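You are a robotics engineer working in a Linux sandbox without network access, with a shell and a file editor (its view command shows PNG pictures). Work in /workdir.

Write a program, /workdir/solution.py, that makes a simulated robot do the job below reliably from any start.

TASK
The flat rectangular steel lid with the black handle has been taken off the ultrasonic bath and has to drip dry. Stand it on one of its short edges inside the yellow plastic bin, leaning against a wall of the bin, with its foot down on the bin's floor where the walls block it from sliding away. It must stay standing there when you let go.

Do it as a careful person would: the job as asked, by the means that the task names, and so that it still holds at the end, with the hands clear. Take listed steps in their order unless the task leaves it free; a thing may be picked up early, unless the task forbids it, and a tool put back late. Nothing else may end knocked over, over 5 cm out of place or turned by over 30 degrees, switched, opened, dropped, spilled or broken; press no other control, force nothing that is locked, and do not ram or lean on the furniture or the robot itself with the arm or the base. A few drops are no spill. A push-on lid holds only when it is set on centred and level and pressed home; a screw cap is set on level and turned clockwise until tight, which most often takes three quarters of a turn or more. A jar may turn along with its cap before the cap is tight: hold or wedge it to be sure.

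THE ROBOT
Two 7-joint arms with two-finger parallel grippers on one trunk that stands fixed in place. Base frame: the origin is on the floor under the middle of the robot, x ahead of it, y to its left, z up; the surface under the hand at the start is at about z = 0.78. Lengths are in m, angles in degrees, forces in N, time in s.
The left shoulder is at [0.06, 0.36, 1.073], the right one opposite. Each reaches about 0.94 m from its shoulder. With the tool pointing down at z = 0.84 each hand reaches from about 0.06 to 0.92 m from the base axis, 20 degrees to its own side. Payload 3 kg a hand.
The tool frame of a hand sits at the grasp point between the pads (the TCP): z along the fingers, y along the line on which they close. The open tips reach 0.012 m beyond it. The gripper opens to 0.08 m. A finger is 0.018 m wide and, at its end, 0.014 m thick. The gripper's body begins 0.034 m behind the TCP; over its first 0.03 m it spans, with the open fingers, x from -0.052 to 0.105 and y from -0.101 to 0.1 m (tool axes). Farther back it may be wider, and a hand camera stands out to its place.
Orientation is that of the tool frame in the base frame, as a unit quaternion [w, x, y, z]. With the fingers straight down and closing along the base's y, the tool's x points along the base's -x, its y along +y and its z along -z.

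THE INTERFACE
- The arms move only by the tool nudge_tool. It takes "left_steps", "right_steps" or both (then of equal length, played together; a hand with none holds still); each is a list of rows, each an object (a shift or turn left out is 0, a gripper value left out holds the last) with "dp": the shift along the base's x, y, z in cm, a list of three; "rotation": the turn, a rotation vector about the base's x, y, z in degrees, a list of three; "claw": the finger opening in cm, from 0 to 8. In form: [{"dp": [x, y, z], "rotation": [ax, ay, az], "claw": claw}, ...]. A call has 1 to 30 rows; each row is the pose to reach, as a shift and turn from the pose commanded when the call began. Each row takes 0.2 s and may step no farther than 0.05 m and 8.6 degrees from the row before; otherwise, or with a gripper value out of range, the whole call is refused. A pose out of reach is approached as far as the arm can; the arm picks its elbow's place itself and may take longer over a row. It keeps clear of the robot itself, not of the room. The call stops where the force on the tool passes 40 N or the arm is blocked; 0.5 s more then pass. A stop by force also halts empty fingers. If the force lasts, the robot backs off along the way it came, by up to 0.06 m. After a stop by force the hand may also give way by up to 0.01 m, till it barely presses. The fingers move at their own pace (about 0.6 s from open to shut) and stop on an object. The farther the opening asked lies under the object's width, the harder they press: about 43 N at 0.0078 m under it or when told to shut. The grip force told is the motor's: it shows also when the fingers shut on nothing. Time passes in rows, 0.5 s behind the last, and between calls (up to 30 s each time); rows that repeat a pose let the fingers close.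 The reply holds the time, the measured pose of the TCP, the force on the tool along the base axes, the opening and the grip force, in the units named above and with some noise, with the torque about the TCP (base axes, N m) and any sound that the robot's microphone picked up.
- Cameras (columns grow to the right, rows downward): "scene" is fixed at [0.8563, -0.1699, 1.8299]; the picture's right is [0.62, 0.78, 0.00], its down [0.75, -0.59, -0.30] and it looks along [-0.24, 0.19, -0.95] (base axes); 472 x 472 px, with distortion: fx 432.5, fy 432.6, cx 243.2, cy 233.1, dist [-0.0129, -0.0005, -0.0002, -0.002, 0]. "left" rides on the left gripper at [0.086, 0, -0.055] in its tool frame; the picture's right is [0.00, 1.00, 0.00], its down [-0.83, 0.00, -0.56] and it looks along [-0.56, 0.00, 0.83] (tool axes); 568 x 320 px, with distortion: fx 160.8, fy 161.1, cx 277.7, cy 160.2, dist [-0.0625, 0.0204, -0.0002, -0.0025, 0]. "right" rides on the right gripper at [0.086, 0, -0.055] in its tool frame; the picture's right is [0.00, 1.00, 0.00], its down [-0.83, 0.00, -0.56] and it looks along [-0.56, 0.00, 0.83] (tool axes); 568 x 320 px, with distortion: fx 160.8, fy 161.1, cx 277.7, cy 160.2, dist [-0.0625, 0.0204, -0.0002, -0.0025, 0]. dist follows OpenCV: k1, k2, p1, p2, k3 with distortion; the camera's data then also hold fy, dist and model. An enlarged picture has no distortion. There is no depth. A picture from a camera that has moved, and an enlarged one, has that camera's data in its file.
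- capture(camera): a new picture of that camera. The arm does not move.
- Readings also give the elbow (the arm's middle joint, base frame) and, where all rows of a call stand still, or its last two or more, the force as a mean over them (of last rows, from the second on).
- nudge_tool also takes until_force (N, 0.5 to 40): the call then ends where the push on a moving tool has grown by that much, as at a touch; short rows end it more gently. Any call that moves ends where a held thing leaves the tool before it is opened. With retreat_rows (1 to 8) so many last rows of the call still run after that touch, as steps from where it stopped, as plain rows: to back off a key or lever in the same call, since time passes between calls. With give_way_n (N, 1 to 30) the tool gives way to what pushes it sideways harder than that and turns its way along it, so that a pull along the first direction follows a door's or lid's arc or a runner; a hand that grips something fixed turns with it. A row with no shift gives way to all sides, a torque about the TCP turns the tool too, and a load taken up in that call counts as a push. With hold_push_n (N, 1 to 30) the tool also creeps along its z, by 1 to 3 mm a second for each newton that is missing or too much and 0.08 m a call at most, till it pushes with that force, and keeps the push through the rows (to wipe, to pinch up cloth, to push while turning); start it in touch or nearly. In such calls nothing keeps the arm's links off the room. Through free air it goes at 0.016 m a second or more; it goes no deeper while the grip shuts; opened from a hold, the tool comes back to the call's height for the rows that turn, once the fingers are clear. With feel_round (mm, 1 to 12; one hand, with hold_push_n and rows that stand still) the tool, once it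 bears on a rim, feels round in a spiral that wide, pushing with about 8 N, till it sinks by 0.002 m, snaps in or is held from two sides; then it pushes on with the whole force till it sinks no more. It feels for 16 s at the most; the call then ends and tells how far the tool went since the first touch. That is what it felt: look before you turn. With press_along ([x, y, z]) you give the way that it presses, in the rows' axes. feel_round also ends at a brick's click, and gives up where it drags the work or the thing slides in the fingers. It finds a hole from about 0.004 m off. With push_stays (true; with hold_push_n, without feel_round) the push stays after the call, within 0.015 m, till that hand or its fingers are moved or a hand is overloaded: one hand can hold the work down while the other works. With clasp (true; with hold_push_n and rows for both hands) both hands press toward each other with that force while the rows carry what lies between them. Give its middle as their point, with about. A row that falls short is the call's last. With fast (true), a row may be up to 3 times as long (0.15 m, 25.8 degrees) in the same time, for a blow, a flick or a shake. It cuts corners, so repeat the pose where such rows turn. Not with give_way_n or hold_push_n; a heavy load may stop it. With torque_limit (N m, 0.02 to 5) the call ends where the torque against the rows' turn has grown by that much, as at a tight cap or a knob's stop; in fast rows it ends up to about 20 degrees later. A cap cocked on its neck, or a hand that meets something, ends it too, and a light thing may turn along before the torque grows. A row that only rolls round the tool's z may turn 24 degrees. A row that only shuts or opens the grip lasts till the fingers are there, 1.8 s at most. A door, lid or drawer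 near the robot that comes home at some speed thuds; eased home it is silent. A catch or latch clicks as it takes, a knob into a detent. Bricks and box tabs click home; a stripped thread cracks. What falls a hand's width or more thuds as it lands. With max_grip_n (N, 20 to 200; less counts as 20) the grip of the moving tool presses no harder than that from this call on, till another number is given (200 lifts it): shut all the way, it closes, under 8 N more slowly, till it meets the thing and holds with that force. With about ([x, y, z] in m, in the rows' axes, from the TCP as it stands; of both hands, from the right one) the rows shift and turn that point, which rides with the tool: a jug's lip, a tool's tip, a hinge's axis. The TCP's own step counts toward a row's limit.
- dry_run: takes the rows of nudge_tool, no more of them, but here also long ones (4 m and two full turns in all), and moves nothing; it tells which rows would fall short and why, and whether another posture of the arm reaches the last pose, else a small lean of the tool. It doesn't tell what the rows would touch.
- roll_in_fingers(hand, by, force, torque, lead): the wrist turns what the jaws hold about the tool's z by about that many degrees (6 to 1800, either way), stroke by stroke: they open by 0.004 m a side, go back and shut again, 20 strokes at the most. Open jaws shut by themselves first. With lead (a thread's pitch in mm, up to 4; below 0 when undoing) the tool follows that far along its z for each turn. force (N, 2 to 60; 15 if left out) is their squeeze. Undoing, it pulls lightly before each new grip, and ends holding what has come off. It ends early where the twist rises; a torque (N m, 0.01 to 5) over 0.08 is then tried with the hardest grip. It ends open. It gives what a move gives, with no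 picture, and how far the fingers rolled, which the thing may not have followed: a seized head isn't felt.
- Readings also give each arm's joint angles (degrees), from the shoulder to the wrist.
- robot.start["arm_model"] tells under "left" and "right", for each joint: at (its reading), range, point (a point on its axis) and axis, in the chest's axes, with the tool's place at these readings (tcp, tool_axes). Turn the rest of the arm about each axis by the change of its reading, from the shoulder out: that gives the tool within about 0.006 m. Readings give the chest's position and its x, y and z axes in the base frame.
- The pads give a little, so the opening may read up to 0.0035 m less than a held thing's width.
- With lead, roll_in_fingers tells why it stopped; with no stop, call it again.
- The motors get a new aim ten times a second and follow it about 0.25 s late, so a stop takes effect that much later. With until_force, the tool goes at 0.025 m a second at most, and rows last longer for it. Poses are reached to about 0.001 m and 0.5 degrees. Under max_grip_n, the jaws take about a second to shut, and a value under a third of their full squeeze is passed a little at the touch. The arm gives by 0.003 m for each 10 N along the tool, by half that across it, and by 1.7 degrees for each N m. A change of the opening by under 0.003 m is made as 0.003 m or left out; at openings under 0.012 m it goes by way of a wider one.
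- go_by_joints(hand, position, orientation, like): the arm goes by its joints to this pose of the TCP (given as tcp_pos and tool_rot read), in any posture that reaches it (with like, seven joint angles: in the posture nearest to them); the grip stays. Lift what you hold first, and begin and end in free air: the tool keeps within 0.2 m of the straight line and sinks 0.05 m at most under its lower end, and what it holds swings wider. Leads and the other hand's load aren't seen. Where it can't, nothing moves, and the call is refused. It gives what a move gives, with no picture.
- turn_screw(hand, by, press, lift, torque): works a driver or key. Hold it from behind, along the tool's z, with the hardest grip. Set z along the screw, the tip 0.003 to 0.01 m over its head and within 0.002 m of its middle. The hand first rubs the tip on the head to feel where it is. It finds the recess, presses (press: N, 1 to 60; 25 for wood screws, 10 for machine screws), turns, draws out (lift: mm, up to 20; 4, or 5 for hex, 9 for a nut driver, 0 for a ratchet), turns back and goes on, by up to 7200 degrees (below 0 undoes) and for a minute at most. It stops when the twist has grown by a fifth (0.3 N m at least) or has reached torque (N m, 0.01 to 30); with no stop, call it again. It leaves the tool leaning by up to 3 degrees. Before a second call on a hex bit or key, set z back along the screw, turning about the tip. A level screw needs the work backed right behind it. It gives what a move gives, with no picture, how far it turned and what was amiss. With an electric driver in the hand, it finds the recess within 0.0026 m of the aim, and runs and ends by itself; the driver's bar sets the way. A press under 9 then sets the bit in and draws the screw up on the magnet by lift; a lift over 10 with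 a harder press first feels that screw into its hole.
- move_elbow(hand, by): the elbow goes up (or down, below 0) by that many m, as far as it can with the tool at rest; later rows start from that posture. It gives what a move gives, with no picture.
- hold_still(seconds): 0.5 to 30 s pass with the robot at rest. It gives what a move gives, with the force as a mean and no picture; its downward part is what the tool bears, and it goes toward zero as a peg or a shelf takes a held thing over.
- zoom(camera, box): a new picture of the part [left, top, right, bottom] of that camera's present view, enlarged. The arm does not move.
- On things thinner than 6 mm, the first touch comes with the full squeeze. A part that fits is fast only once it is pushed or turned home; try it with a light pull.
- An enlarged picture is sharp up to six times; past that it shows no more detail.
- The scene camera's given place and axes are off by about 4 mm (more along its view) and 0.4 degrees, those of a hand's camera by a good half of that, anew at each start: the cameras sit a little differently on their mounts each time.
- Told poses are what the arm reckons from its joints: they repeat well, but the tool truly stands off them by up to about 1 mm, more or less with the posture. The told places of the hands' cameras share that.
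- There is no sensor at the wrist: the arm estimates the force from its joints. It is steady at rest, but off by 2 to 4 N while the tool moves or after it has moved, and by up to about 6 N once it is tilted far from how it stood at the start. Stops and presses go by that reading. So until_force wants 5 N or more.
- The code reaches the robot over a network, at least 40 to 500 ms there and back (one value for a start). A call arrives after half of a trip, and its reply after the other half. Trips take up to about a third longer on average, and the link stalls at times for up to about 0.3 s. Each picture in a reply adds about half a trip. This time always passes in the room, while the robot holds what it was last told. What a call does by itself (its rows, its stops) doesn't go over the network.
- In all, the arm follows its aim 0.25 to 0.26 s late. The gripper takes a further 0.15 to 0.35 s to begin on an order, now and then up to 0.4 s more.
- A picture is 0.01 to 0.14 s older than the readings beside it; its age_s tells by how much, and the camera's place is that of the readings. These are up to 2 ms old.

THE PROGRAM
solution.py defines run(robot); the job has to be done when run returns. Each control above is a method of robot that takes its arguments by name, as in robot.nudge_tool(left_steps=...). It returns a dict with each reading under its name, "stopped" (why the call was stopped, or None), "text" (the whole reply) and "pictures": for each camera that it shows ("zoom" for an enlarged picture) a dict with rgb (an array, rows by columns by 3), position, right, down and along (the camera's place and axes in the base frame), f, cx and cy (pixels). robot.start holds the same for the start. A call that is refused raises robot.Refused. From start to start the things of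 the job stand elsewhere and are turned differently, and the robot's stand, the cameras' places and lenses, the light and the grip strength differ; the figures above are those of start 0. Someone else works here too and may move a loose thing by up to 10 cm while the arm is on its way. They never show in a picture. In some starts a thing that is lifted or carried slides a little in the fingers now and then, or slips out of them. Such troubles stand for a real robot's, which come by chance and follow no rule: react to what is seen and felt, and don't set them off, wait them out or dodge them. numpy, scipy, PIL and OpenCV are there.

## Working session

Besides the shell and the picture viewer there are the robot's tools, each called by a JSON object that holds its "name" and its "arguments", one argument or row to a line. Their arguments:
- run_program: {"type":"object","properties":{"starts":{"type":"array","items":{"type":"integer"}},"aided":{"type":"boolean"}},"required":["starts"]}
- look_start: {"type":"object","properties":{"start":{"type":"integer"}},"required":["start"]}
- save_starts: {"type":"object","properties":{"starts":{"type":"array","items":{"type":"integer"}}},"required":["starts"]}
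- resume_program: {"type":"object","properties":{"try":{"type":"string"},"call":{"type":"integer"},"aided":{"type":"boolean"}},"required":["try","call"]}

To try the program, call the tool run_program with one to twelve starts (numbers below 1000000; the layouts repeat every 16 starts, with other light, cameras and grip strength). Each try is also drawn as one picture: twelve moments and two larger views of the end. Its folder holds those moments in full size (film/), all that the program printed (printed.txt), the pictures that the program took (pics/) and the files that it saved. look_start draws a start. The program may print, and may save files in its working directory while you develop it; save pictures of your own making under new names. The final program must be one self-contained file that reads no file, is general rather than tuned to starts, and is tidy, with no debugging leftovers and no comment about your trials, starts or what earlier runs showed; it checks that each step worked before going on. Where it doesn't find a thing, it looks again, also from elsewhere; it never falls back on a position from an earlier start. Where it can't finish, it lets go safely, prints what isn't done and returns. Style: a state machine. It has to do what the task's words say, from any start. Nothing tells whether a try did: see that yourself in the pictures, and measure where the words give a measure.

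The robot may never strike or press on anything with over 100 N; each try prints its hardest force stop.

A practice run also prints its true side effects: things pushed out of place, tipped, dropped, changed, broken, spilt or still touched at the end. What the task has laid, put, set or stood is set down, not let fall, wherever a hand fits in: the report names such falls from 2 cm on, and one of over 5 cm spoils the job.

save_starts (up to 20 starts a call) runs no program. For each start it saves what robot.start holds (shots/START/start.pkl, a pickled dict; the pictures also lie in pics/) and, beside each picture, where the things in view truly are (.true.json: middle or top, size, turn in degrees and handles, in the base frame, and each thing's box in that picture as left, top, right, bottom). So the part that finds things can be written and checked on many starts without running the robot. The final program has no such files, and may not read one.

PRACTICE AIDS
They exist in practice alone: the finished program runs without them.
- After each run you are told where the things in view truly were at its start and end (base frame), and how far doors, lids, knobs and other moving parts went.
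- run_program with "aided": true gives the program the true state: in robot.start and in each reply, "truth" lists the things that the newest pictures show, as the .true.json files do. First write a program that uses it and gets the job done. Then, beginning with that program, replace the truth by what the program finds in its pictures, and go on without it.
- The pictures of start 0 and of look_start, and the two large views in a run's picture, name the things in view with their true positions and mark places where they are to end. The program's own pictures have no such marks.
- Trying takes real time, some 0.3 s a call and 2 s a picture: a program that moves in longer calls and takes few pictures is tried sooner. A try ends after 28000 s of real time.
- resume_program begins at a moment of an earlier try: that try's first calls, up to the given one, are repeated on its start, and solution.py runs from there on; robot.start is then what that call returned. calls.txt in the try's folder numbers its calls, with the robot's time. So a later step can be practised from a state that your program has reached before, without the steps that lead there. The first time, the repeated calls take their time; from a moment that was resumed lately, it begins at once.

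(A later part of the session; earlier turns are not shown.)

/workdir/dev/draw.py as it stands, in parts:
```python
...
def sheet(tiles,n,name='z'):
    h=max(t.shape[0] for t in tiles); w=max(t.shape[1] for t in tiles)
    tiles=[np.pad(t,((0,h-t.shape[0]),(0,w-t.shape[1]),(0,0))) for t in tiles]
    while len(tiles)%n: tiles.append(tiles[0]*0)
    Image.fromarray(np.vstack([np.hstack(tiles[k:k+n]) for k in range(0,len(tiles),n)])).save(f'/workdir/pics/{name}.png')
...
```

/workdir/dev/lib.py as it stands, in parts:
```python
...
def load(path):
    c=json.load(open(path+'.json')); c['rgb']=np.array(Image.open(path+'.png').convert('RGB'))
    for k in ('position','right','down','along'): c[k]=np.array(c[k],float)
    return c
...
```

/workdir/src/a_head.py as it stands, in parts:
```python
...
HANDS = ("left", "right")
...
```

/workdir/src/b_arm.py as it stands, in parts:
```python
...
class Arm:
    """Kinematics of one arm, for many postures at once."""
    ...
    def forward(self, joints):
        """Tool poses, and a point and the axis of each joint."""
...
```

{"name": "run_program", "arguments": {
  "starts": [24,25,26,27,28,29,30,31],
  "aided": true
}}

```text
start 24: the program ran to its end; ended at 398 s after 301 calls; force stops 0; side effects: none; picture: runs/011_start24/film.png
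truly, at the start (base frame, m): bath lid middle [0.723, 0.248, 0.796], turned -68.0 degrees; parts bin middle [0.825, -0.113, 0.842], turned -10.0 degrees; lab beaker middle [0.78, 0.47, 0.827], turned -90.0 degrees
truly, at the end (base frame, m): bath lid middle [0.731, 0.15, 0.796], turned -96.0 degrees; parts bin middle [0.826, -0.117, 0.842], turned -10.0 degrees; valve spring middle [0.722, -0.286, 0.805], turned -90.0 degrees; valve spring middle [0.722, -0.328, 0.805], turned -50.0 degrees; valve spring middle [0.722, -0.37, 0.805], turned -10.0 degrees; valve spring middle [0.722, -0.412, 0.805], turned 30.0 degrees
truly, parts that move: measure button slides from 0 (shut) to 4 (open) mm: -0 at the start, -0 to -0 on the way, -0 at the end; tester probe slides from 0 (shut) to 110 (open) mm: 0 at the start, 0 to 0 on the way, 0 at the end; air valve lever turns from 0 (shut) to 90 (open) degrees: 0 at the start, 0 to 0 on the way, 0 at the end; rinse water lever turns from 0 (shut) to 80 (open) degrees: 0 at the start, 0 to 0 on the way, 0 at the end
Setback in lift: the left hand did not arrive: stopped in row 6 (left hand): the held thin | Setback in carry: the right hand did not arrive: stopped in row 4 (right hand): the held t | Setback in lift: the left hand did not arrive: stopped in row 9 (left hand): the held thin | Setback in carry: the lid has slipped out | Setback in hand_over: the right hand did not arrive: out of reach | Setback in lower: the bin is no longer where it stood | Setback in put_back: the left hand did not arrive: stopped in row 18 (left hand): the arm  | Not done: the lid does not stand in the bin.

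start 25: the program ran to its end; ended at 286 s after 197 calls; force stops 0; side effects: none; picture: runs/011_start25/film.png
truly, at the start (base frame, m): bath lid middle [0.677, 0.088, 0.796], turned -4.0 degrees; parts bin middle [0.755, -0.162, 0.842], turned 170.0 degrees; tester probe middle [0.977, 0.33, 1.089], slid to 0.0 (shut 0.0, open 0.11); valve spring middle [0.672, -0.349, 0.805], turned -90.0 degrees; engine valve middle [0.73, -0.349, 0.835], turned -90.0 degrees; valve spring middle [0.672, -0.391, 0.805], turned -50.0 degrees
truly, at the end (base frame, m): bath lid middle [0.697, 0.13, 0.796], turned -5.0 degrees; parts bin middle [0.755, -0.162, 0.842], turned 170.0 degrees; valve spring middle [0.672, -0.349, 0.805], turned -90.0 degrees; valve spring middle [0.672, -0.391, 0.805], turned -50.0 degrees; valve spring middle [0.672, -0.433, 0.805], turned -10.0 degrees; engine valve middle [0.73, -0.349, 0.835], turned -90.0 degrees; engine valve middle [0.73, -0.391, 0.835], turned -90.0 degrees; valve spring middle [0.672, -0.475, 0.805], turned 30.0 degrees
truly, parts that move: tester probe slides from 0 (shut) to 110 (open) mm: 0 at the start, 0 to 0 on the way, 0 at the end; measure button slides from 0 (shut) to 4 (open) mm: -0 at the start, -0 to -0 on the way, -0 at the end; air pressure selector turns from -45 (shut) to 45 (open) degrees: 45 at the start, 45 to 45 on the way, 45 at the end; air valve lever turns from 0 (shut) to 90 (open) degrees: 0 at the start, 0 to 0 on the way, 0 at the end
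Setback in grasp: the lid is no longer where it lay | Setback in lower: the lid is not seen in the fingers | Setback in lower: the lid is not seen in the fingers | Setback in lower: the lid is not seen in the fingers | Setback in lower: the lid is not seen in the fingers | Setback in lower: the lid is not seen in the fingers | Setback in lower: the lid is not seen in the fingers | Not done: the lid does not stand in the bin.

start 26: the program ran to its end; ended at 87 s after 64 calls; force stops 0; side effects: none; picture: runs/011_start26/film.png
truly, at the start (base frame, m): bath lid middle [0.881, 0.151, 0.796], turned -53.0 degrees; parts bin middle [0.775, -0.167, 0.842], turned 175.0 degrees
truly, at the end (base frame, m): bath lid middle [0.753, -0.163, 0.882], turned 175.0 degrees; parts bin middle [0.775, -0.167, 0.842], turned 175.0 degrees
truly, parts that move: air valve lever turns from 0 (shut) to 90 (open) degrees: 0 at the start, 0 to 0 on the way, 0 at the end; air pressure selector turns from -45 (shut) to 45 (open) degrees: 45 at the start, 45 to 45 on the way, 45 at the end; tester probe slides from 0 (shut) to 110 (open) mm: 0 at the start, 0 to 0 on the way, 0 at the end; measure button slides from 0 (shut) to 4 (open) mm: -0 at the start, -0 to -0 on the way, -0 at the end; blow-off hood turns from 0 (shut) to 105 (open) degrees: -0 at the start, -0 to -0 on the way, -0 at the end
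Done: the lid stands in the bin.

start 27: the program ran to its end; ended at 139 s after 115 calls; force stops 0; side effects: none; picture: runs/011_start27/film.png
truly, at the start (base frame, m): bath lid middle [0.803, 0.274, 0.796], turned -60.0 degrees; parts bin middle [0.924, -0.033, 0.842], turned -132.0 degrees; valve spring middle [0.772, -0.279, 0.805], turned -90.0 degrees; valve spring middle [0.772, -0.321, 0.805], turned -50.0 degrees; engine valve middle [0.83, -0.279, 0.835], turned -90.0 degrees; valve spring middle [0.772, -0.363, 0.805], turned -10.0 degrees; engine valve middle [0.83, -0.321, 0.835], turned -90.0 degrees; engine valve middle [0.83, -0.363, 0.835], turned -90.0 degrees; valve spring middle [0.772, -0.405, 0.805], turned 30.0 degrees; long steel tray middle [0.8, -0.379, 0.791], turned -90.0 degrees; engine valve middle [0.83, -0.405, 0.835], turned -90.0 degrees
truly, at the end (base frame, m): bath lid middle [0.908, -0.049, 0.882], turned -132.0 degrees; parts bin middle [0.924, -0.033, 0.842], turned -132.0 degrees
truly, parts that move: measure button slides from 0 (shut) to 4 (open) mm: -0 at the start, -0 to -0 on the way, -0 at the end; tester probe slides from 0 (shut) to 110 (open) mm: 0 at the start, 0 to 0 on the way, 0 at the end; air valve lever turns from 0 (shut) to 90 (open) degrees: 0 at the start, 0 to 0 on the way, 0 at the end; air pressure selector turns from -45 (shut) to 45 (open) degrees: 45 at the start, 45 to 45 on the way, 45 at the end; blow-off hood turns from 0 (shut) to 105 (open) degrees: -0 at the start, -0 to -0 on the way, -0 at the end; blow-off stop button slides from 0 (shut) to 4 (open) mm: -0 at the start, -0 to -0 on the way, -0 at the end; blow-off start button slides from 0 (shut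) to 4 (open) mm: -0 at the start, -0 to -0 on the way, -0 at the end
Setback in grasp: the lid is no longer where it lay | Setback in lift: the left hand did not arrive: stopped in row 5 (left hand): the held thin | Setback in lower: the bin is no longer where it stood | Done: the lid stands in the bin.

start 28: the program ran to its end; ended at 138 s after 116 calls; force stops 0; side effects: none; picture: runs/011_start28/film.png
truly, at the start (base frame, m): bath lid middle [0.739, 0.288, 0.796], turned 3.0 degrees; parts bin middle [0.759, 0.036, 0.842], turned 128.0 degrees; valve spring middle [0.722, -0.306, 0.805], turned -90.0 degrees; engine valve middle [0.78, -0.306, 0.835], turned -90.0 degrees; lab beaker middle [0.78, 0.47, 0.827], turned -90.0 degrees; valve spring middle [0.722, -0.348, 0.805], turned -50.0 degrees; engine valve middle [0.78, -0.348, 0.835], turned -90.0 degrees
truly, at the end (base frame, m): bath lid middle [0.762, 0.339, 0.796], turned 3.0 degrees; parts bin middle [0.759, 0.036, 0.842], turned 128.0 degrees; valve spring middle [0.722, -0.306, 0.805], turned -90.0 degrees; valve spring middle [0.722, -0.348, 0.805], turned -50.0 degrees; valve spring middle [0.722, -0.39, 0.805], turned -10.0 degrees
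truly, parts that move: tester probe slides from 0 (shut) to 110 (open) mm: 0 at the start, 0 to 0 on the way, 0 at the end; rinse water lever turns from 0 (shut) to 80 (open) degrees: 0 at the start, 0 to 0 on the way, 0 at the end; air valve lever turns from 0 (shut) to 90 (open) degrees: 0 at the start, 0 to 0 on the way, 0 at the end; measure button slides from 0 (shut) to 4 (open) mm: -0 at the start, -0 to -0 on the way, -0 at the end
Setback in grasp: the lid is no longer where it lay | Setback in hand_over: the lid is not seen in the fingers | Setback in hand_over: the lid is not seen in the fingers | Setback in hand_over: the lid is not seen in the fingers | Setback in hand_over: the lid is not seen in the fingers | Setback in hand_over: the lid is not seen in the fingers | Setback in hand_over: the lid is not seen in the fingers | Not done: the lid does not stand in the bin.

start 29: the program ran to its end; ended at 227 s after 164 calls; force stops 0; side effects: none; picture: runs/011_start29/film.png
truly, at the start (base frame, m): bath lid middle [0.791, 0.061, 0.796], turned -4.0 degrees; parts bin middle [0.833, -0.168, 0.842], turned 76.0 degrees; valve spring middle [0.744, -0.38, 0.805], turned -90.0 degrees; valve spring middle [0.744, -0.422, 0.805], turned -50.0 degrees; valve spring middle [0.744, -0.464, 0.805], turned -10.0 degrees; engine valve middle [0.802, -0.38, 0.835], turned -90.0 degrees; tester probe middle [1.077, 0.33, 1.089], slid to 0.0 (shut 0.0, open 0.11); engine valve middle [0.802, -0.422, 0.835], turned -90.0 degrees; valve spring middle [0.744, -0.506, 0.805], turned 30.0 degrees
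truly, at the end (base frame, m): bath lid middle [0.893, 0.025, 0.796], turned -5.0 degrees; parts bin middle [0.833, -0.168, 0.842], turned 76.0 degrees
truly, parts that move: tester probe slides from 0 (shut) to 110 (open) mm: 0 at the start, 0 to 0 on the way, 0 at the end; air pressure selector turns from -45 (shut) to 45 (open) degrees: 45 at the start, 45 to 45 on the way, 45 at the end; air valve lever turns from 0 (shut) to 90 (open) degrees: 0 at the start, 0 to 0 on the way, 0 at the end; blow-off hood turns from 0 (shut) to 105 (open) degrees: -0 at the start, -0 to -0 on the way, -0 at the end; measure button slides from 0 (shut) to 4 (open) mm: -0 at the start, -0 to -0 on the way, -0 at the end; blow-off stop button slides from 0 (shut) to 4 (open) mm: -0 at the start, -0 to -0 on the way, -0 at the end; blow-off start button slides from 0 (shut) to 4 (open) mm: -0 at the start, -0 to -0 on the way, -0 at the end
Setback in grasp: the lid is no longer where it lay | Setback in lift: the left hand did not arrive: stopped in row 6 (left hand): the held thin | Setback in lower: the bin is no longer where it stood | Setback in lower: the bin is no longer where it stood | Setback in lower: the bin is no longer where it stood | Setback in lift: the left hand did not arrive: stopped in row 5 (left hand): the held thin | Setback in choose: the arms cannot get the lid from where it lies into the bin | Setback in choose: the arms cannot get the lid from where it lies into the bin | Not done: the lid does not stand in the bin.

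start 30: the program ran to its end; ended at 97 s after 62 calls; force stops 0; side effects: none; picture: runs/011_start30/film.png
truly, at the start (base frame, m): bath lid middle [0.724, 0.26, 0.796], turned -125.0 degrees; parts bin middle [0.812, -0.071, 0.842], turned 143.0 degrees; valve spring middle [0.722, -0.309, 0.805], turned -90.0 degrees; valve spring middle [0.722, -0.351, 0.805], turned -50.0 degrees; engine valve middle [0.78, -0.309, 0.835], turned -90.0 degrees
truly, at the end (base frame, m): bath lid middle [0.797, -0.054, 0.882], turned 143.0 degrees; parts bin middle [0.812, -0.071, 0.842], turned 143.0 degrees; valve spring middle [0.722, -0.309, 0.805], turned -90.0 degrees; valve spring middle [0.722, -0.351, 0.805], turned -50.0 degrees; valve spring middle [0.722, -0.393, 0.805], turned -10.0 degrees
truly, parts that move: measure button slides from 0 (shut) to 4 (open) mm: -0 at the start, -0 to -0 on the way, -0 at the end; tester probe slides from 0 (shut) to 110 (open) mm: 0 at the start, 0 to 0 on the way, 0 at the end; air valve lever turns from 0 (shut) to 90 (open) degrees: 0 at the start, 0 to 0 on the way, 0 at the end; air pressure selector turns from -45 (shut) to 45 (open) degrees: 45 at the start, 45 to 45 on the way, 45 at the end
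Done: the lid stands in the bin.

start 31: the program ran to its end; ended at 128 s after 82 calls; force stops 0; side effects: none; picture: runs/011_start31/film.png
truly, at the start (base frame, m): bath lid middle [0.801, 0.275, 0.796], turned 31.0 degrees; parts bin middle [0.881, -0.017, 0.842], turned -81.0 degrees
truly, at the end (base frame, m): bath lid middle [0.882, -0.04, 0.882], turned 99.0 degrees; parts bin middle [0.881, -0.017, 0.842], turned -81.0 degrees
truly, parts that move: measure button slides from 0 (shut) to 4 (open) mm: -0 at the start, -0 to -0 on the way, -0 at the end; tester probe slides from 0 (shut) to 110 (open) mm: 0 at the start, 0 to 0 on the way, 0 at the end; air valve lever turns from 0 (shut) to 90 (open) degrees: 0 at the start, 0 to 0 on the way, 0 at the end; rinse water lever turns from 0 (shut) to 80 (open) degrees: 0 at the start, 0 to 0 on the way, 0 at the end; blow-off hood turns from 0 (shut) to 105 (open) degrees: -0 at the start, -0 to -0 on the way, -0 at the end; air pressure selector turns from -45 (shut) to 45 (open) degrees: 45 at the start, 45 to 45 on the way, 45 at the end; blow-off stop button slides from 0 (shut) to 4 (open) mm: -0 at the start, -0 to -0 on the way, -0 at the end; blow-off start button slides from 0 (shut) to 4 (open) mm: -0 at the start, -0 to -0 on the way, -0 at the end
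Setback in grasp: the lid is no longer where it lay | Done: the lid stands in the bin.
```

```bash
cd /workdir && grep -v "fit_bin slr" runs/011_start24/out.txt | cut -c1-250 | head -120
```

```text
STATE survey
  #1 nudge_tool t=1.4 left n=4 p=[0.5002, 0.3802, 1.1903] F=[0.1, -0.8, 2.1] w=0.0799 g=0.0 q=[-1, -22, -1, 124, 0, 78, -2] 
  #2 nudge_tool t=3.2 right n=6 p=[0.4999, -0.2807, 1.1703] F=[-2.5, 0.3, -0.6] w=0.0799 g=0.0 q=[14, -20, -3, 126, -1, 75, 11] 
    #5 fit_lying_lid slr 0.79 0.78/0.79/0.80 [0.719, 0.248, 0.783] hd 111 sl 0.0  ERR [-3.8 -0.1 -0.5] -0.7
    #8 fit_lying_lid slr 0.83 0.84/0.75/0.91 [0.721, 0.25, 0.783] hd 112 sl 0.0  ERR [-1.6  1.8 -0.5] -0.5
STATE choose
  PLAN left cost 1.02 gripz [0.0, 0.0, -1.0] meet [0.76, 0.28, 0.99] yaw -100 pinch [0.112, 0.0] dir [-1.0, 0.0] lean 170 edge 0.624 cpu 1.7
STATE grasp
  #9 nudge_tool t=8.7 left n=2 p=[0.5002, 0.3801, 1.1901] F=[-0.4, -0.8, 1.5] w=0.0323 g=0.0 q=[-1, -22, -1, 124, 0, 78, -2] 
  #10 nudge_tool t=11.8 left n=13 p=[0.7216, 0.2497, 0.8747] F=[-0.3, 0.1, 1.3] w=0.0323 g=0.0 q=[5, 35, 5, 99, -4, 47, -57] 
    #13 fit_lying_lid slr 0.83 0.82/0.80/0.86 [0.722, 0.25, 0.783] hd -69 sl -0.0  ERR [-0.9  1.7 -0.5] -0.6
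  #14 nudge_tool t=13.5 left n=2 p=[0.7215, 0.2499, 0.875] F=[0.1, 0.7, 0.3] w=0.0323 g=0.0 q=[5, 35, 5, 99, -4, 46, -56] 
  #15 nudge_tool t=16.9 left n=6 p=[0.7226, 0.2493, 0.8054] F=[-1.5, 0.1, 1.8] w=0.0323 g=0.0 q=[5, 42, 5, 98, -5, 40, -56] 
    #18 fit_lying_lid slr 0.84 0.85/0.85/0.84 [0.722, 0.25, 0.783] hd -69 sl -0.0  ERR [-1.2  2.1 -0.5] -0.5
  #19 nudge_tool t=19.0 left n=2 p=[0.7225, 0.2494, 0.8052] F=[-2.0, -0.2, 2.2] w=0.0076 g=21.2 q=[5, 42, 5, 98, -5, 40, -56] 
STATE lift
  #20 nudge_tool t=20.7 left n=11 p=[0.7222, 0.2497, 0.8714] F=[-1.7, -0.1, -0.8] w=0.0 g=16.0 q=[4, 35, 6, 99, -4, 46, -56] stopped in row 6 (left hand): the held thing left the tool; the commanded pose is now the measured one stopped in row 6 (left
Setback in lift: the left hand did not arrive: stopped in row 6 (left hand): the held thing left the tool; the commanded pose is now the measured one
STATE recover
  #21 hold_still t=22.3 
  #22 nudge_tool t=23.9 left n=2 p=[0.7222, 0.2496, 0.8716] F=[-1.5, 0.1, -0.8] w=0.032 g=0.1 q=[4, 35, 6, 99, -4, 46, -56] 
  #23 nudge_tool t=25.8 left n=6 p=[0.7222, 0.2499, 0.9408] F=[0.0, -1.4, -0.9] w=0.032 g=0.1 q=[4, 29, 6, 97, -4, 54, -57] 
  #24 nudge_tool t=27.4 left n=5 p=[0.7221, 0.2496, 1.0798] F=[-1.2, -0.4, -0.9] w=0.032 g=0.0 q=[4, 22, 7, 88, -2, 71, -58] 
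  #25 nudge_tool t=30.6 left n=13 p=[0.4998, 0.3811, 1.1906] F=[-1.1, -0.9, 0.5] w=0.032 g=0.0 q=[-4, -22, 1, 124, 0, 78, -3] 
STATE survey
    #28 fit_lying_lid slr 0.79 0.75/0.79/0.84 [0.722, 0.251, 0.783] hd 111 sl 0.0  ERR [-2.6  1.8 -0.5] -0.4
    #31 fit_lying_lid slr 0.83 0.84/0.74/0.92 [0.724, 0.251, 0.783] hd 111 sl 0.0  ERR [-1.4  2.3 -0.5] -0.3
STATE choose
  PLAN left cost 0.94 gripz [0.0, 0.0, -1.0] meet [0.76, 0.2, 0.99] yaw -100 pinch [0.112, 0.0] dir [-1.0, 0.0] lean 170 edge 0.624 cpu 1.5
STATE grasp
  #32 nudge_tool t=35.0 left n=2 p=[0.5002, 0.3808, 1.1905] F=[-1.2, -0.9, 0.3] w=0.032 g=0.1 q=[-4, -22, 1, 124, 0, 78, -3] 
  #33 nudge_tool t=38.2 left n=13 p=[0.723, 0.2505, 0.8746] F=[0.2, -0.9, 0.9] w=0.032 g=0.0 q=[3, 35, 7, 98, -5, 47, -57] 
    #36 fit_lying_lid slr 0.82 0.82/0.79/0.84 [0.724, 0.251, 0.783] hd -70 sl -0.0  ERR [-0.9  2.  -0.5] -0.5
  #37 nudge_tool t=39.9 left n=2 p=[0.7241, 0.2515, 0.8758] F=[-0.5, -0.8, -0.9] w=0.032 g=0.1 q=[3, 35, 7, 98, -5, 47, -57] 
  #38 nudge_tool t=43.3 left n=6 p=[0.7244, 0.2513, 0.8048] F=[-1.0, -1.6, 1.8] w=0.032 g=0.1 q=[4, 43, 6, 97, -7, 41, -56] 
    #41 fit_lying_lid slr 0.83 0.82/0.82/0.85 [0.724, 0.251, 0.783] hd -69 sl -0.0  ERR [-1.3  2.3 -0.5] -0.5
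  #42 nudge_tool t=45.4 left n=2 p=[0.7245, 0.2513, 0.805] F=[-0.7, -1.7, 1.7] w=0.0076 g=21.2 q=[4, 43, 6, 97, -7, 41, -56] 
STATE lift
  #43 nudge_tool t=48.2 left n=11 p=[0.7244, 0.2511, 0.9499] F=[-0.3, -1.1, -3.1] w=0.0076 g=20.9 q=[2, 29, 8, 96, -5, 55, -58] 
  #44 nudge_tool t=50.8 left n=10 p=[0.765, 0.2106, 1.012] F=[-1.8, -2.6, -1.5] w=0.0073 g=21.5 q=[-13, 38, 24, 78, 17, 68, -99] 
STATE hand_over
  #45 nudge_tool t=52.2 right n=2 p=[0.5004, -0.2803, 1.1701] F=[-4.3, -1.0, -1.3] w=0.0551 g=0.2 q=[14, -20, -3, 126, -1, 75, 11] 
    #48 fit_held_lid slr 0.76 0.75/0.69/0.86 [0.763, 0.199, 0.993] hd -100 sl 31.5 slid [-0.6 -0.4  0.9] [-0.6 -1.1 -0.2] ERR [ 0.   1.6 -2.7] 0.4
  #49 nudge_tool t=56.5 right n=13 p=[0.7365, 0.0458, 1.0878] F=[-4.0, -2.4, 2.1] w=0.0551 g=0.0 q=[18, 32, 8, 85, 66, 47, -8] 
    #52 fit_held_lid slr 0.79 0.76/0.73/0.88 [0.763, 0.2, 0.992] hd -100 sl 31.4 slid [ 1.1 -0.3  0.1] [ 0.1 -0.   0.2] ERR [-0.1  2.5 -3.2] 0.2
  #53 nudge_tool t=58.4 right n=2 p=[0.7372, 0.0473, 1.0865] F=[-3.3, -2.6, 2.7] w=0.0551 g=0.0 q=[18, 32, 8, 84, 66, 46, -8] 
  #54 nudge_tool t=61.8 right n=6 p=[0.7465, 0.1057, 1.0512] F=[-2.0, -3.1, 0.3] w=0.0551 g=0.2 q=[23, 41, 9, 75, 64, 43, -5] 
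  #55 nudge_tool t=63.4 right n=2 p=[0.7466, 0.1058, 1.0509] F=[-2.4, -2.7, 0.5] w=0.0059 g=21.2 q=[22, 41, 9, 75, 64, 43, -6] 
  #56 nudge_tool t=64.8 left n=2 p=[0.7654, 0.211, 1.0124] F=[-1.7, -0.6, -0.1] w=0.0323 g=0.1 q=[-13, 38, 24, 78, 16, 68, -99] 
  #57 nudge_tool t=66.6 left n=6 p=[0.7716, 0.2453, 1.0728] F=[0.1, -2.2, -2.0] w=0.0323 g=0.0 q=[-15, 37, 24, 71, 16, 77, -98] 
  #58 nudge_tool t=68.0 left n=19 p=[0.7421, 0.2583, 1.0842] F=[-1.2, -1.2, 0.4] w=0.0323 g=0.1 q=[-16, 27, 23, 84, 18, 72, -91] stopped in row 5 (left hand): the arm was blocked; the commanded pose is now the measured one the left forearm leant on s
  #59 go_by_joints t=69.1 left n=0 p=[0.7385, 0.2566, 1.0848] F=[-0.6, -0.4, -0.7] w=0.0323 g=0.1 q=[-16, 26, 22, 85, 18, 72, -89] stopped (left hand): the arm was blocked (forearm on something outside); the commanded pose is now the measured one the
STATE carry
  #63 nudge_tool t=70.9 right n=20 p=[0.7371, 0.0771, 1.0544] F=[-1.7, -3.3, 1.1] w=0.0 g=16.2 q=[24, 33, 9, 87, 71, 28, -4] stopped in row 4 (right hand): the held thing left the tool; the commanded pose is now the measured one the left forearm lean
Setback in carry: the right hand did not arrive: stopped in row 4 (right hand): the held thing left the tool; the commanded pose is now the measured one
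STATE recover
  #64 hold_still t=72.5  the left forearm leant on something, up to 14 N stops so far: 2
  #65 nudge_tool t=74.6 left n=6 p=[0.7378, 0.259, 1.0977] F=[-1.9, -1.1, -0.1] w=0.0323 g=0.0 q=[-11, 26, 16, 83, 21, 74, -90] stopped in row 4 (left hand): the arm was blocked (forearm on something outside); the commanded pose is now the measured o
  #66 nudge_tool t=78.6 left n=17 p=[0.4996, 0.3796, 1.1896] F=[-0.9, -0.9, 0.6] w=0.0323 g=0.2 q=[-17, -22, 12, 124, 5, 78, -7]  hardest press of base, trunk or arm so far: 37 N stops so far: 3
  #67 nudge_tool t=80.0 right n=2 p=[0.7365, 0.0776, 1.0551] F=[-1.8, -3.2, 0.6] w=0.032 g=0.1 q=[24, 33, 9, 87, 70, 28, -3]  hardest press of base, trunk or arm so far: 37 N stops so far: 3
  #68 nudge_tool t=81.8 right n=6 p=[0.714, 0.0229, 1.0933] F=[-1.5, -2.7, 0.2] w=0.032 g=0.1 q=[20, 23, 9, 98, 72, 32, -5]  hardest press of base, trunk or arm so far: 37 N stops so far: 3
  #69 nudge_tool t=84.9 right n=12 p=[0.4998, -0.2799, 1.1696] F=[-3.0, -1.5, 1.9] w=0.032 g=0.2 q=[12, -20, -1, 126, 0, 75, 11]  hardest press of base, trunk or arm so far: 37 N stops so far: 3
STATE survey
    #72 fit_lying_lid slr 0.82 0.82/0.85/0.80 [0.71, 0.118, 0.783] hd 73 sl 0.0  ERR [-1.9  0.8 -0.5] 0.2
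    #75 fit_lying_lid slr 0.80 0.79/0.73/0.88 [0.711, 0.119, 0.783] hd 73 sl 0.0  ERR [-0.7  1.9 -0.5] 0.2
STATE choose
  PLAN left cost 0.99 gripz [0.0, 0.0, -1.0] meet [0.76, 0.2, 0.99] yaw -100 pinch [0.112, 0.0] dir [-1.0, 0.0] lean 170 edge 0.624 cpu 3.1
STATE grasp
  #76 nudge_tool t=90.8 left n=2 p=[0.4999, 0.3792, 1.1898] F=[0.7, 0.1, 0.6] w=0.0323 g=0.1 q=[-17, -22, 12, 124, 5, 78, -7]  hardest press of base, trunk or arm so far: 37 N stops so far: 3
  #77 nudge_tool t=95.2 left n=19 p=[0.7114, 0.1188, 0.875] F=[-1.7, -0.6, 2.2] w=0.0323 g=0.0 q=[2, 41, 22, 92, -19, 51, -76]  hardest press of base, trunk or arm so far: 37 N stops so far: 3
    #80 fit_lying_lid slr 0.86 0.80/0.85/0.93 [0.712, 0.119, 0.783] hd -107 sl -0.0  ERR [-0.3  2.3 -0.5] 0.1
  #81 nudge_tool t=96.9 left n=2 p=[0.7118, 0.1196, 0.8752] F=[-1.6, 0.0, 1.3] w=0.0323 g=0.1 q=[2, 41, 22, 92, -19, 51, -76]  hardest press of base, trunk or arm so far: 37 N stops so far: 3
  #82 nudge_tool t=100.3 left n=6 p=[0.7118, 0.1194, 0.8053] F=[-0.8, 0.1, 1.4] w=0.0323 g=0.1 q=[3, 48, 20, 90, -21, 45, -75]  hardest press of base, trunk or arm so far: 37 N stops so far: 3
    #85 fit_lying_lid slr 0.83 0.80/0.79/0.91 [0.712, 0.12, 0.783] hd -107 sl -0.0  ERR [-0.3  2.6 -0.5] 0.1
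  #86 nudge_tool t=102.4 left n=2 p=[0.7117, 0.1195, 0.8055] F=[-1.3, 0.2, 1.5] w=0.0076 g=21.2 q=[3, 48, 20, 90, -21, 45, -75]  hardest press of base, trunk or arm so far: 37 N stops so far: 3
STATE lift
  #87 nudge_tool t=104.8 left n=11 p=[0.7041, 0.1353, 0.9314] F=[-0.3, -2.3, -0.1] w=0.0 g=14.9 q=[-1, 34, 24, 94, -16, 55, -78] stopped in row 9 (left hand): the held thing left the tool; the commanded pose is now the measured one hardest press of b
Setback in lift: the left hand did not arrive: stopped in row 9 (left hand): the held thing left the tool; the commanded pose is now the measured one
STATE recover
  #88 hold_still t=106.4  hardest press of base, trunk or arm so far: 37 N stops so far: 3
  #89 nudge_tool t=108.0 left n=2 p=[0.704, 0.135, 0.9316] F=[-0.8, -1.8, -0.3] w=0.032 g=0.0 q=[-1, 34, 24, 94, -16, 55, -78]  hardest press of base, trunk or arm so far: 37 N stops so far: 3
  #90 nudge_tool t=109.8 left n=6 p=[0.7033, 0.135, 1.0022] F=[-0.8, 0.1, -1.0] w=0.032 g=0.1 q=[-2, 29, 26, 91, -14, 63, -80]  hardest press of base, trunk or arm so far: 37 N stops so far: 3
  #91 nudge_tool t=111.2 left n=4 p=[0.7034, 0.1352, 1.0796] F=[-1.3, -1.1, 0.8] w=0.032 g=0.1 q=[-2, 26, 26, 84, -12, 73, -81]  hardest press of base, trunk or arm so far: 37 N stops so far: 3
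  #92 nudge_tool t=115.6 left n=19 p=[0.5, 0.3793, 1.1902] F=[-0.6, -0.8, 0.2] w=0.032 g=0.2 q=[-18, -22, 13, 124, 5, 78, -7]  hardest press of base, trunk or arm so far: 37 N stops so far: 3
STATE survey
    #95 fit_lying_lid slr 0.84 0.84/0.86/0.84 [0.698, 0.133, 0.783] hd 73 sl 0.0  ERR [-1.1  1.3 -0.5] 0.3
    #98 fit_lying_lid slr 0.80 0.79/0.74/0.89 [0.699, 0.134, 0.783] hd 73 sl 0.0  ERR [-0.2  2.2 -0.5] 0.4
STATE choose
  PLAN left cost 0.99 gripz [0.0, 0.0, -1.0] meet [0.76, 0.2, 0.99] yaw -100 pinch [0.112, 0.0] dir [-1.0, 0.0] lean 170 edge 0.624 cpu 3.7
STATE grasp
  #99 nudge_tool t=121.9 left n=2 p=[0.5002, 0.3792, 1.1901] F=[-1.2, -0.8, 0.3] w=0.032 g=0.2 q=[-18, -22, 13, 124, 5, 78, -7]  hardest press of base, trunk or arm so far: 37 N stops so far: 3
  #100 nudge_tool t=126.3 left n=19 p=[0.6992, 0.1349, 0.8753] F=[-0.3, -0.7, 0.7] w=0.032 g=0.0 q=[-1, 38, 24, 96, -20, 50, -75]  hardest press of base, trunk or arm so far: 37 N stops so far: 3
    #103 fit_lying_lid slr 0.85 0.77/0.86/0.93 [0.699, 0.134, 0.783] hd -107 sl -0.0  ERR [ 0.2  2.3 -0.5] 0.2
  #104 nudge_tool t=127.9 left n=2 p=[0.699, 0.1343, 0.8745] F=[-0.6, -0.5, 0.6] w=0.032 g=0.1 q=[-2, 39, 24, 96, -20, 49, -76]  hardest press of base, trunk or arm so far: 37 N stops so far: 3
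  #105 nudge_tool t=131.3 left n=6 p=[0.6991, 0.1337, 0.8049] F=[-0.8, 0.1, 2.2] w=0.032 g=0.0 q=[0, 46, 22, 95, -22, 43, -74]  hardest press of base, trunk or arm so far: 37 N stops so far: 3
    #108 fit_lying_lid slr 0.83 0.78/0.80/0.92 [0.699, 0.135, 0.783] hd -107 sl -0.0  ERR [ 0.4  2.7 -0.5] 0.2
  #109 nudge_tool t=133.5 left n=2 p=[0.6989, 0.1341, 0.8049] F=[-0.8, 0.5, 1.6] w=0.0076 g=20.9 q=[0, 46, 22, 96, -23, 42, -74]  hardest press of base, trunk or arm so far: 37 N stops so far: 3
STATE lift
  #110 nudge_tool t=136.3 left n=11 p=[0.6908, 0.1521, 0.9504] F=[-0.5, -1.5, -0.9] w=0.0076 g=21.2 q=[-5, 30, 27, 98, -16, 56, -79]  hardest press of base, trunk or arm so far: 37 N stops so far: 3
  #111 nudge_tool t=138.5 left n=8 p=[0.7659, 0.2111, 1.012] F=[-1.8, -2.1, -1.6] w=0.0076 g=20.5 q=[-20, 41, 35, 78, 8, 68, -95]  hardest press of base, trunk or arm so far: 37 N stops so far: 3
STATE hand_over
  #112 nudge_tool t=139.9 right n=2 p=[0.5002, -0.2795, 1.1696] F=[-0.3, -3.0, 0.3] w=0.0551 g=0.0 q=[12, -20, -1, 126, 0, 75, 11]  hardest press of base, trunk or arm so far: 37 N stops so far: 3
    #115 fit_held_lid slr 0.77 0.72/0.72/0.89 [0.764, 0.201, 0.991] hd -100 sl 30.0 slid [ 1.8 -0.4  1.2] [ 0.4 -0.1 -0.3] ERR [-0.2  2.3 -2.2] 0.3
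  #116 nudge_tool t=144.0 right n=13 p=[0.737, 0.0459, 1.0825] F=[-1.8, -4.9, 1.1] w=0.0551 g=0.0 q=[17, 32, 10, 85, 67, 46, -9]  hardest press of base, trunk or arm so far: 37 N stops so far: 3
    #119 fit_held_lid slr 0.74 0.71/0.66/0.86 [0.763, 0.202, 0.991] hd -100 sl 29.7 slid [ 0.8 -0.7 -0.2] [-0.   0.3  0.5] ERR [-0.8  3.5 -2.4] -0.3
  #120 nudge_tool t=145.9 right n=2 p=[0.7351, 0.0471, 1.0809] F=[-3.2, -3.7, 2.1] w=0.0551 g=0.1 q=[17, 32, 10, 86, 69, 45, -10]  hardest press of base, trunk or arm so far: 37 N stops so far: 3
  #121 nudge_tool t=149.3 right n=6 p=[0.7455, 0.1065, 1.0451] F=[-4.1, -2.9, 1.8] w=0.0551 g=0.0 q=[22, 41, 11, 77, 67, 40, -8]  hardest press of base, trunk or arm so far: 37 N stops so far: 3
  #122 nudge_tool t=151.1 right n=2 p=[0.7452, 0.1066, 1.0462] F=[-4.2, -2.6, 2.0] w=0.0059 g=21.1 q=[21, 41, 11, 77, 67, 40, -8]  hardest press of base, trunk or arm so far: 37 N stops so far: 3
  #123 nudge_tool t=152.5 left n=2 p=[0.7655, 0.2114, 1.0121] F=[-1.2, 0.6, -0.2] w=0.0317 g=0.1 q=[-20, 41, 35, 78, 8, 67, -95]  hardest press of base, trunk or arm so far: 37 N stops so far: 3
  #124 nudge_tool t=154.3 left n=6 p=[0.7719, 0.246, 1.0723] F=[-1.0, -0.7, -0.3] w=0.0317 g=0.2 q=[-22, 40, 35, 71, 9, 77, -95]  hardest press of base, trunk or arm so far: 37 N stops so far: 3
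  #125 nudge_tool t=155.7 left n=19 p=[0.7535, 0.2529, 1.08] F=[-0.2, -2.7, 0.3] w=0.0317 g=0.1 q=[-24, 33, 35, 79, 11, 73, -90] stopped in row 4 (left hand): the arm was blocked; the commanded pose is now the measured one the left forearm leant on s
  #126 go_by_joints t=157.5 left n=0 p=[0.7588, 0.2434, 1.078] F=[-2.1, -0.2, -1.3] w=0.0317 g=0.1 q=[-22, 35, 34, 77, 10, 73, -87] stopped (left hand): the arm was blocked (forearm on something outside); the commanded pose is now the measured one th
STATE carry
  #130 nudge_tool t=162.5 right n=19 p=[0.6843, -0.0886, 1.0779] F=[-2.2, -0.3, 1.7] w=0.0 g=12.3 q=[100, 54, -81, 117, 54, 17, 98]  hardest press of base, trunk or arm so far: 37 N stops so far: 5
Setback in carry: the lid has slipped out
STATE recover
  #131 hold_still t=164.1  hardest press of base, trunk or arm so far: 37 N stops so far: 5
  #132 nudge_tool t=165.9 left n=6 p=[0.7628, 0.276, 1.1397] F=[-0.6, -1.3, -1.8] w=0.0317 g=0.1 q=[-23, 35, 34, 67, 9, 84, -87]  hardest press of base, trunk or arm so far: 37 N stops so far: 5
  #133 nudge_tool t=167.7 left n=17 p=[0.7675, 0.2683, 1.1391] F=[-1.7, -0.2, -0.8] w=0.0317 g=0.0 q=[-21, 36, 33, 65, 9, 84, -84] stopped in row 3 (left hand): the arm was blocked; the commanded pose is now the measured one the left forearm leant on
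  #134 go_by_joints t=169.1 left n=0 p=[0.7433, 0.2647, 1.1438] F=[-0.7, -1.0, 0.8] w=0.0317 g=0.0 q=[-20, 30, 31, 72, 7, 82, -75] stopped (left hand): the arm was blocked; the commanded pose is now the measured one the left forearm leant on somethin
```

```bash
cd /workdir && python3 - <<'E'
import pickle
L=pickle.load(open('runs/011_start24/log.pkl','rb'))
for i in (57,58,59,65,125,133): 
    print(i,L[i][2]['text'][-420:].replace('\n',' | ') if i==58 else '',L[i][2]['left_elbow'],L[i][2]['left_tcp_pos'],L[i][2]['left_tool_rot'],L[i][2]['right_elbow'])
T={}
for n,k,r in L:
    t=r.get('truth')
    if t:
        for o in (t['things'] if isinstance(t,dict) else t): T[o['name']]=o
for k,o in T.items(): print(k,o['centre'],o['size'],o['yaw'])
E
grep -l "leant" runs/01*/out.txt; ls runs/011_start24/film; grep -n "" runs/011_start24/calls.txt | sed -n 58,64p; ls runs/011_start24/pics | grep -E "^06[0-2]"
```

```text
57  [0.31, 0.391, 1.28] [0.7716, 0.2453, 1.0728] [0.168, 0.738, 0.622, -0.197] [0.3031, -0.2438, 1.2579]
58 .0, 41.1, 8.5, 74.9, 63.7, 42.5, -4.6] | right_elbow: [0.303, -0.2439, 1.257] | left joints allow a turn about the tool's z of: [150.0, -220.0] | the left forearm leant on something, up to 28 N | chest position: [0.0002, 0.0, 1.0731] | chest axes: [[1.0, 0.0001, -0.0002], [-0.0001, 1.0, 0.0002], [0.0002, -0.0002, 1.0]] | stops so far: 1 | stopped in row 5 (left hand): the arm was blocked; the commanded pose is now the measured one [0.2722, 0.3889, 1.319] [0.7421, 0.2583, 1.0842] [0.154, 0.679, 0.694, -0.181] [0.303, -0.2439, 1.257]
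59  [0.2689, 0.3869, 1.3219] [0.7385, 0.2566, 1.0848] [0.149, 0.671, 0.703, -0.182] [0.302, -0.2438, 1.2579]
65  [0.268, 0.3778, 1.324] [0.7378, 0.259, 1.0977] [0.148, 0.674, 0.701, -0.183] [0.2761, -0.25, 1.292]
125  [0.2899, 0.41, 1.3002] [0.7535, 0.2529, 1.08] [0.156, 0.701, 0.67, -0.189] [0.3029, -0.2458, 1.2591]
133  [0.3019, 0.4048, 1.2879] [0.7675, 0.2683, 1.1391] [0.147, 0.687, 0.687, -0.187] [0.0921, -0.0851, 1.2447]
bath lid [0.731, 0.15, 0.796] [0.262, 0.168, 0.031] -96.0
parts bin [0.826, -0.117, 0.842] [0.15, 0.235, 0.125] -10.0
lab beaker [0.78, 0.47, 0.827] [0.075, 0.071, 0.095] -90.0
valve spring [0.722, -0.412, 0.805] [0.021, 0.021, 0.042] 30.0
runs/011_start24/out.txt
runs/011_start28/out.txt
00_0s.png
01_22s.png
02_56s.png
03_75s.png
04_97s.png
05_116s.png
06_158s.png
07_189s.png
08_243s.png
09_285s.png
10_375s.png
11_398s.png
58:58 68.0 s nudge_tool
59:59 69.1 s go_by_joints
60:60 69.2 s capture
61:61 69.3 s capture
62:62 69.5 s capture
63:63 70.9 s nudge_tool
64:64 72.5 s hold_still
060_right.json
060_right.pngTraceback (most recent call last):
  File "<stdin>", line 10, in <module>
KeyError: 'size'
```

View /workdir/runs/011_start24/film.png

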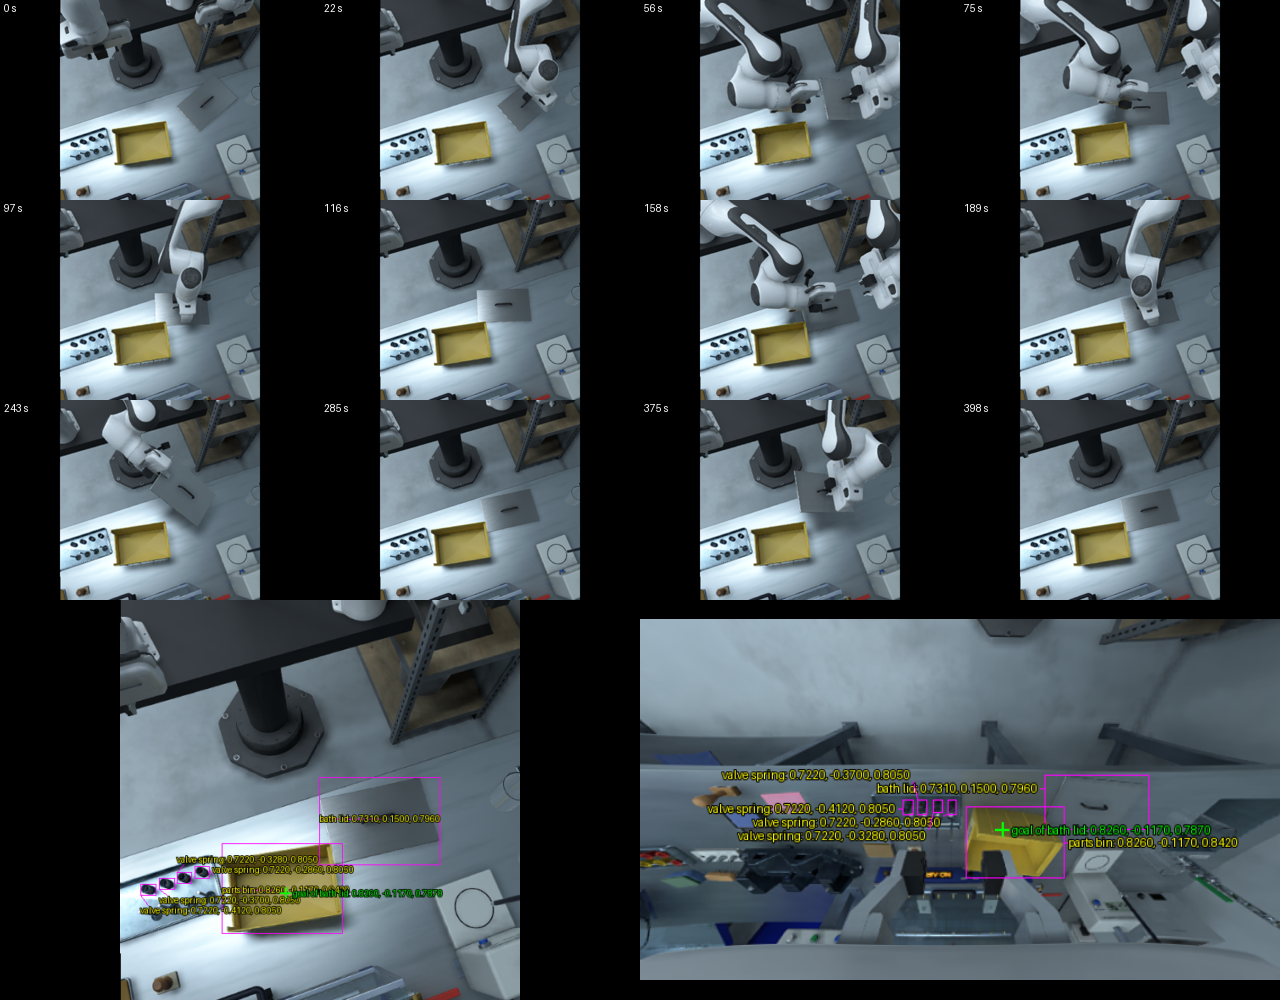

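```bash
cd /workdir && grep -n "leant" runs/011_start28/out.txt | cut -c1-330 | head -5; python3 - <<'E'
import pickle,sys; sys.path.insert(0,'dev')
from draw import *
L=pickle.load(open('runs/011_start24/log.pkl','rb'))
arms={h:Arm(L[0][2],h) for h in HANDS}
np.set_printoptions(precision=3)
for i in (58,65,125,126,133,134): print(i,arms['left'].forward(np.radians(L[i][2]['left_joint angles'])[None])[1][0,3:].round(3).tolist())
t=[]
for i in (60,61,62,5):
    p=list(L[i][2]['pictures'].values())[0]; t.append(cv2.resize(p['rgb'],None,fx=1.5,fy=1.5,interpolation=cv2.INTER_CUBIC))
sheet(t,2)
E
```

```text
122:  #108 nudge_tool t=130.3 left n=7 p=[0.7453, 0.3355, 0.9224] F=[-2.5, -1.1, 1.6] w=0.0325 g=0.0 q=[-18, 30, 21, 105, -19, 36, -163] stopped in row 4 (left hand): the arm was blocked; the commanded pose is now the measured one the left forearm leant on something, up to 16 N stops so far: 1 stopped in row 4 (left hand): the a
123:  #109 nudge_tool t=132.2 left n=30 p=[0.7397, 0.3333, 0.9244] F=[-1.5, 0.6, -0.4] w=0.0325 g=0.0 q=[-13, 28, 16, 106, -15, 35, -163] stopped in row 3 (left hand): the arm was blocked; the commanded pose is now the measured one the left forearm leant on something, up to 24 N stops so far: 2 stopped in row 3 (left hand): the 
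58 [[0.273, 0.389, 1.319], [0.661, 0.353, 1.271], [0.661, 0.353, 1.271], [0.745, 0.305, 1.172]]
65 [[0.268, 0.378, 1.324], [0.658, 0.35, 1.287], [0.658, 0.35, 1.287], [0.742, 0.304, 1.187]]
125 [[0.29, 0.41, 1.3], [0.677, 0.356, 1.265], [0.677, 0.356, 1.265], [0.759, 0.3, 1.168]]
126 [[0.296, 0.406, 1.294], [0.683, 0.347, 1.264], [0.683, 0.347, 1.264], [0.765, 0.29, 1.167]]
133 [[0.302, 0.406, 1.288], [0.692, 0.372, 1.323], [0.692, 0.372, 1.323], [0.773, 0.314, 1.227]]
134 [[0.279, 0.396, 1.313], [0.668, 0.351, 1.338], [0.668, 0.351, 1.338], [0.749, 0.301, 1.237]]
```

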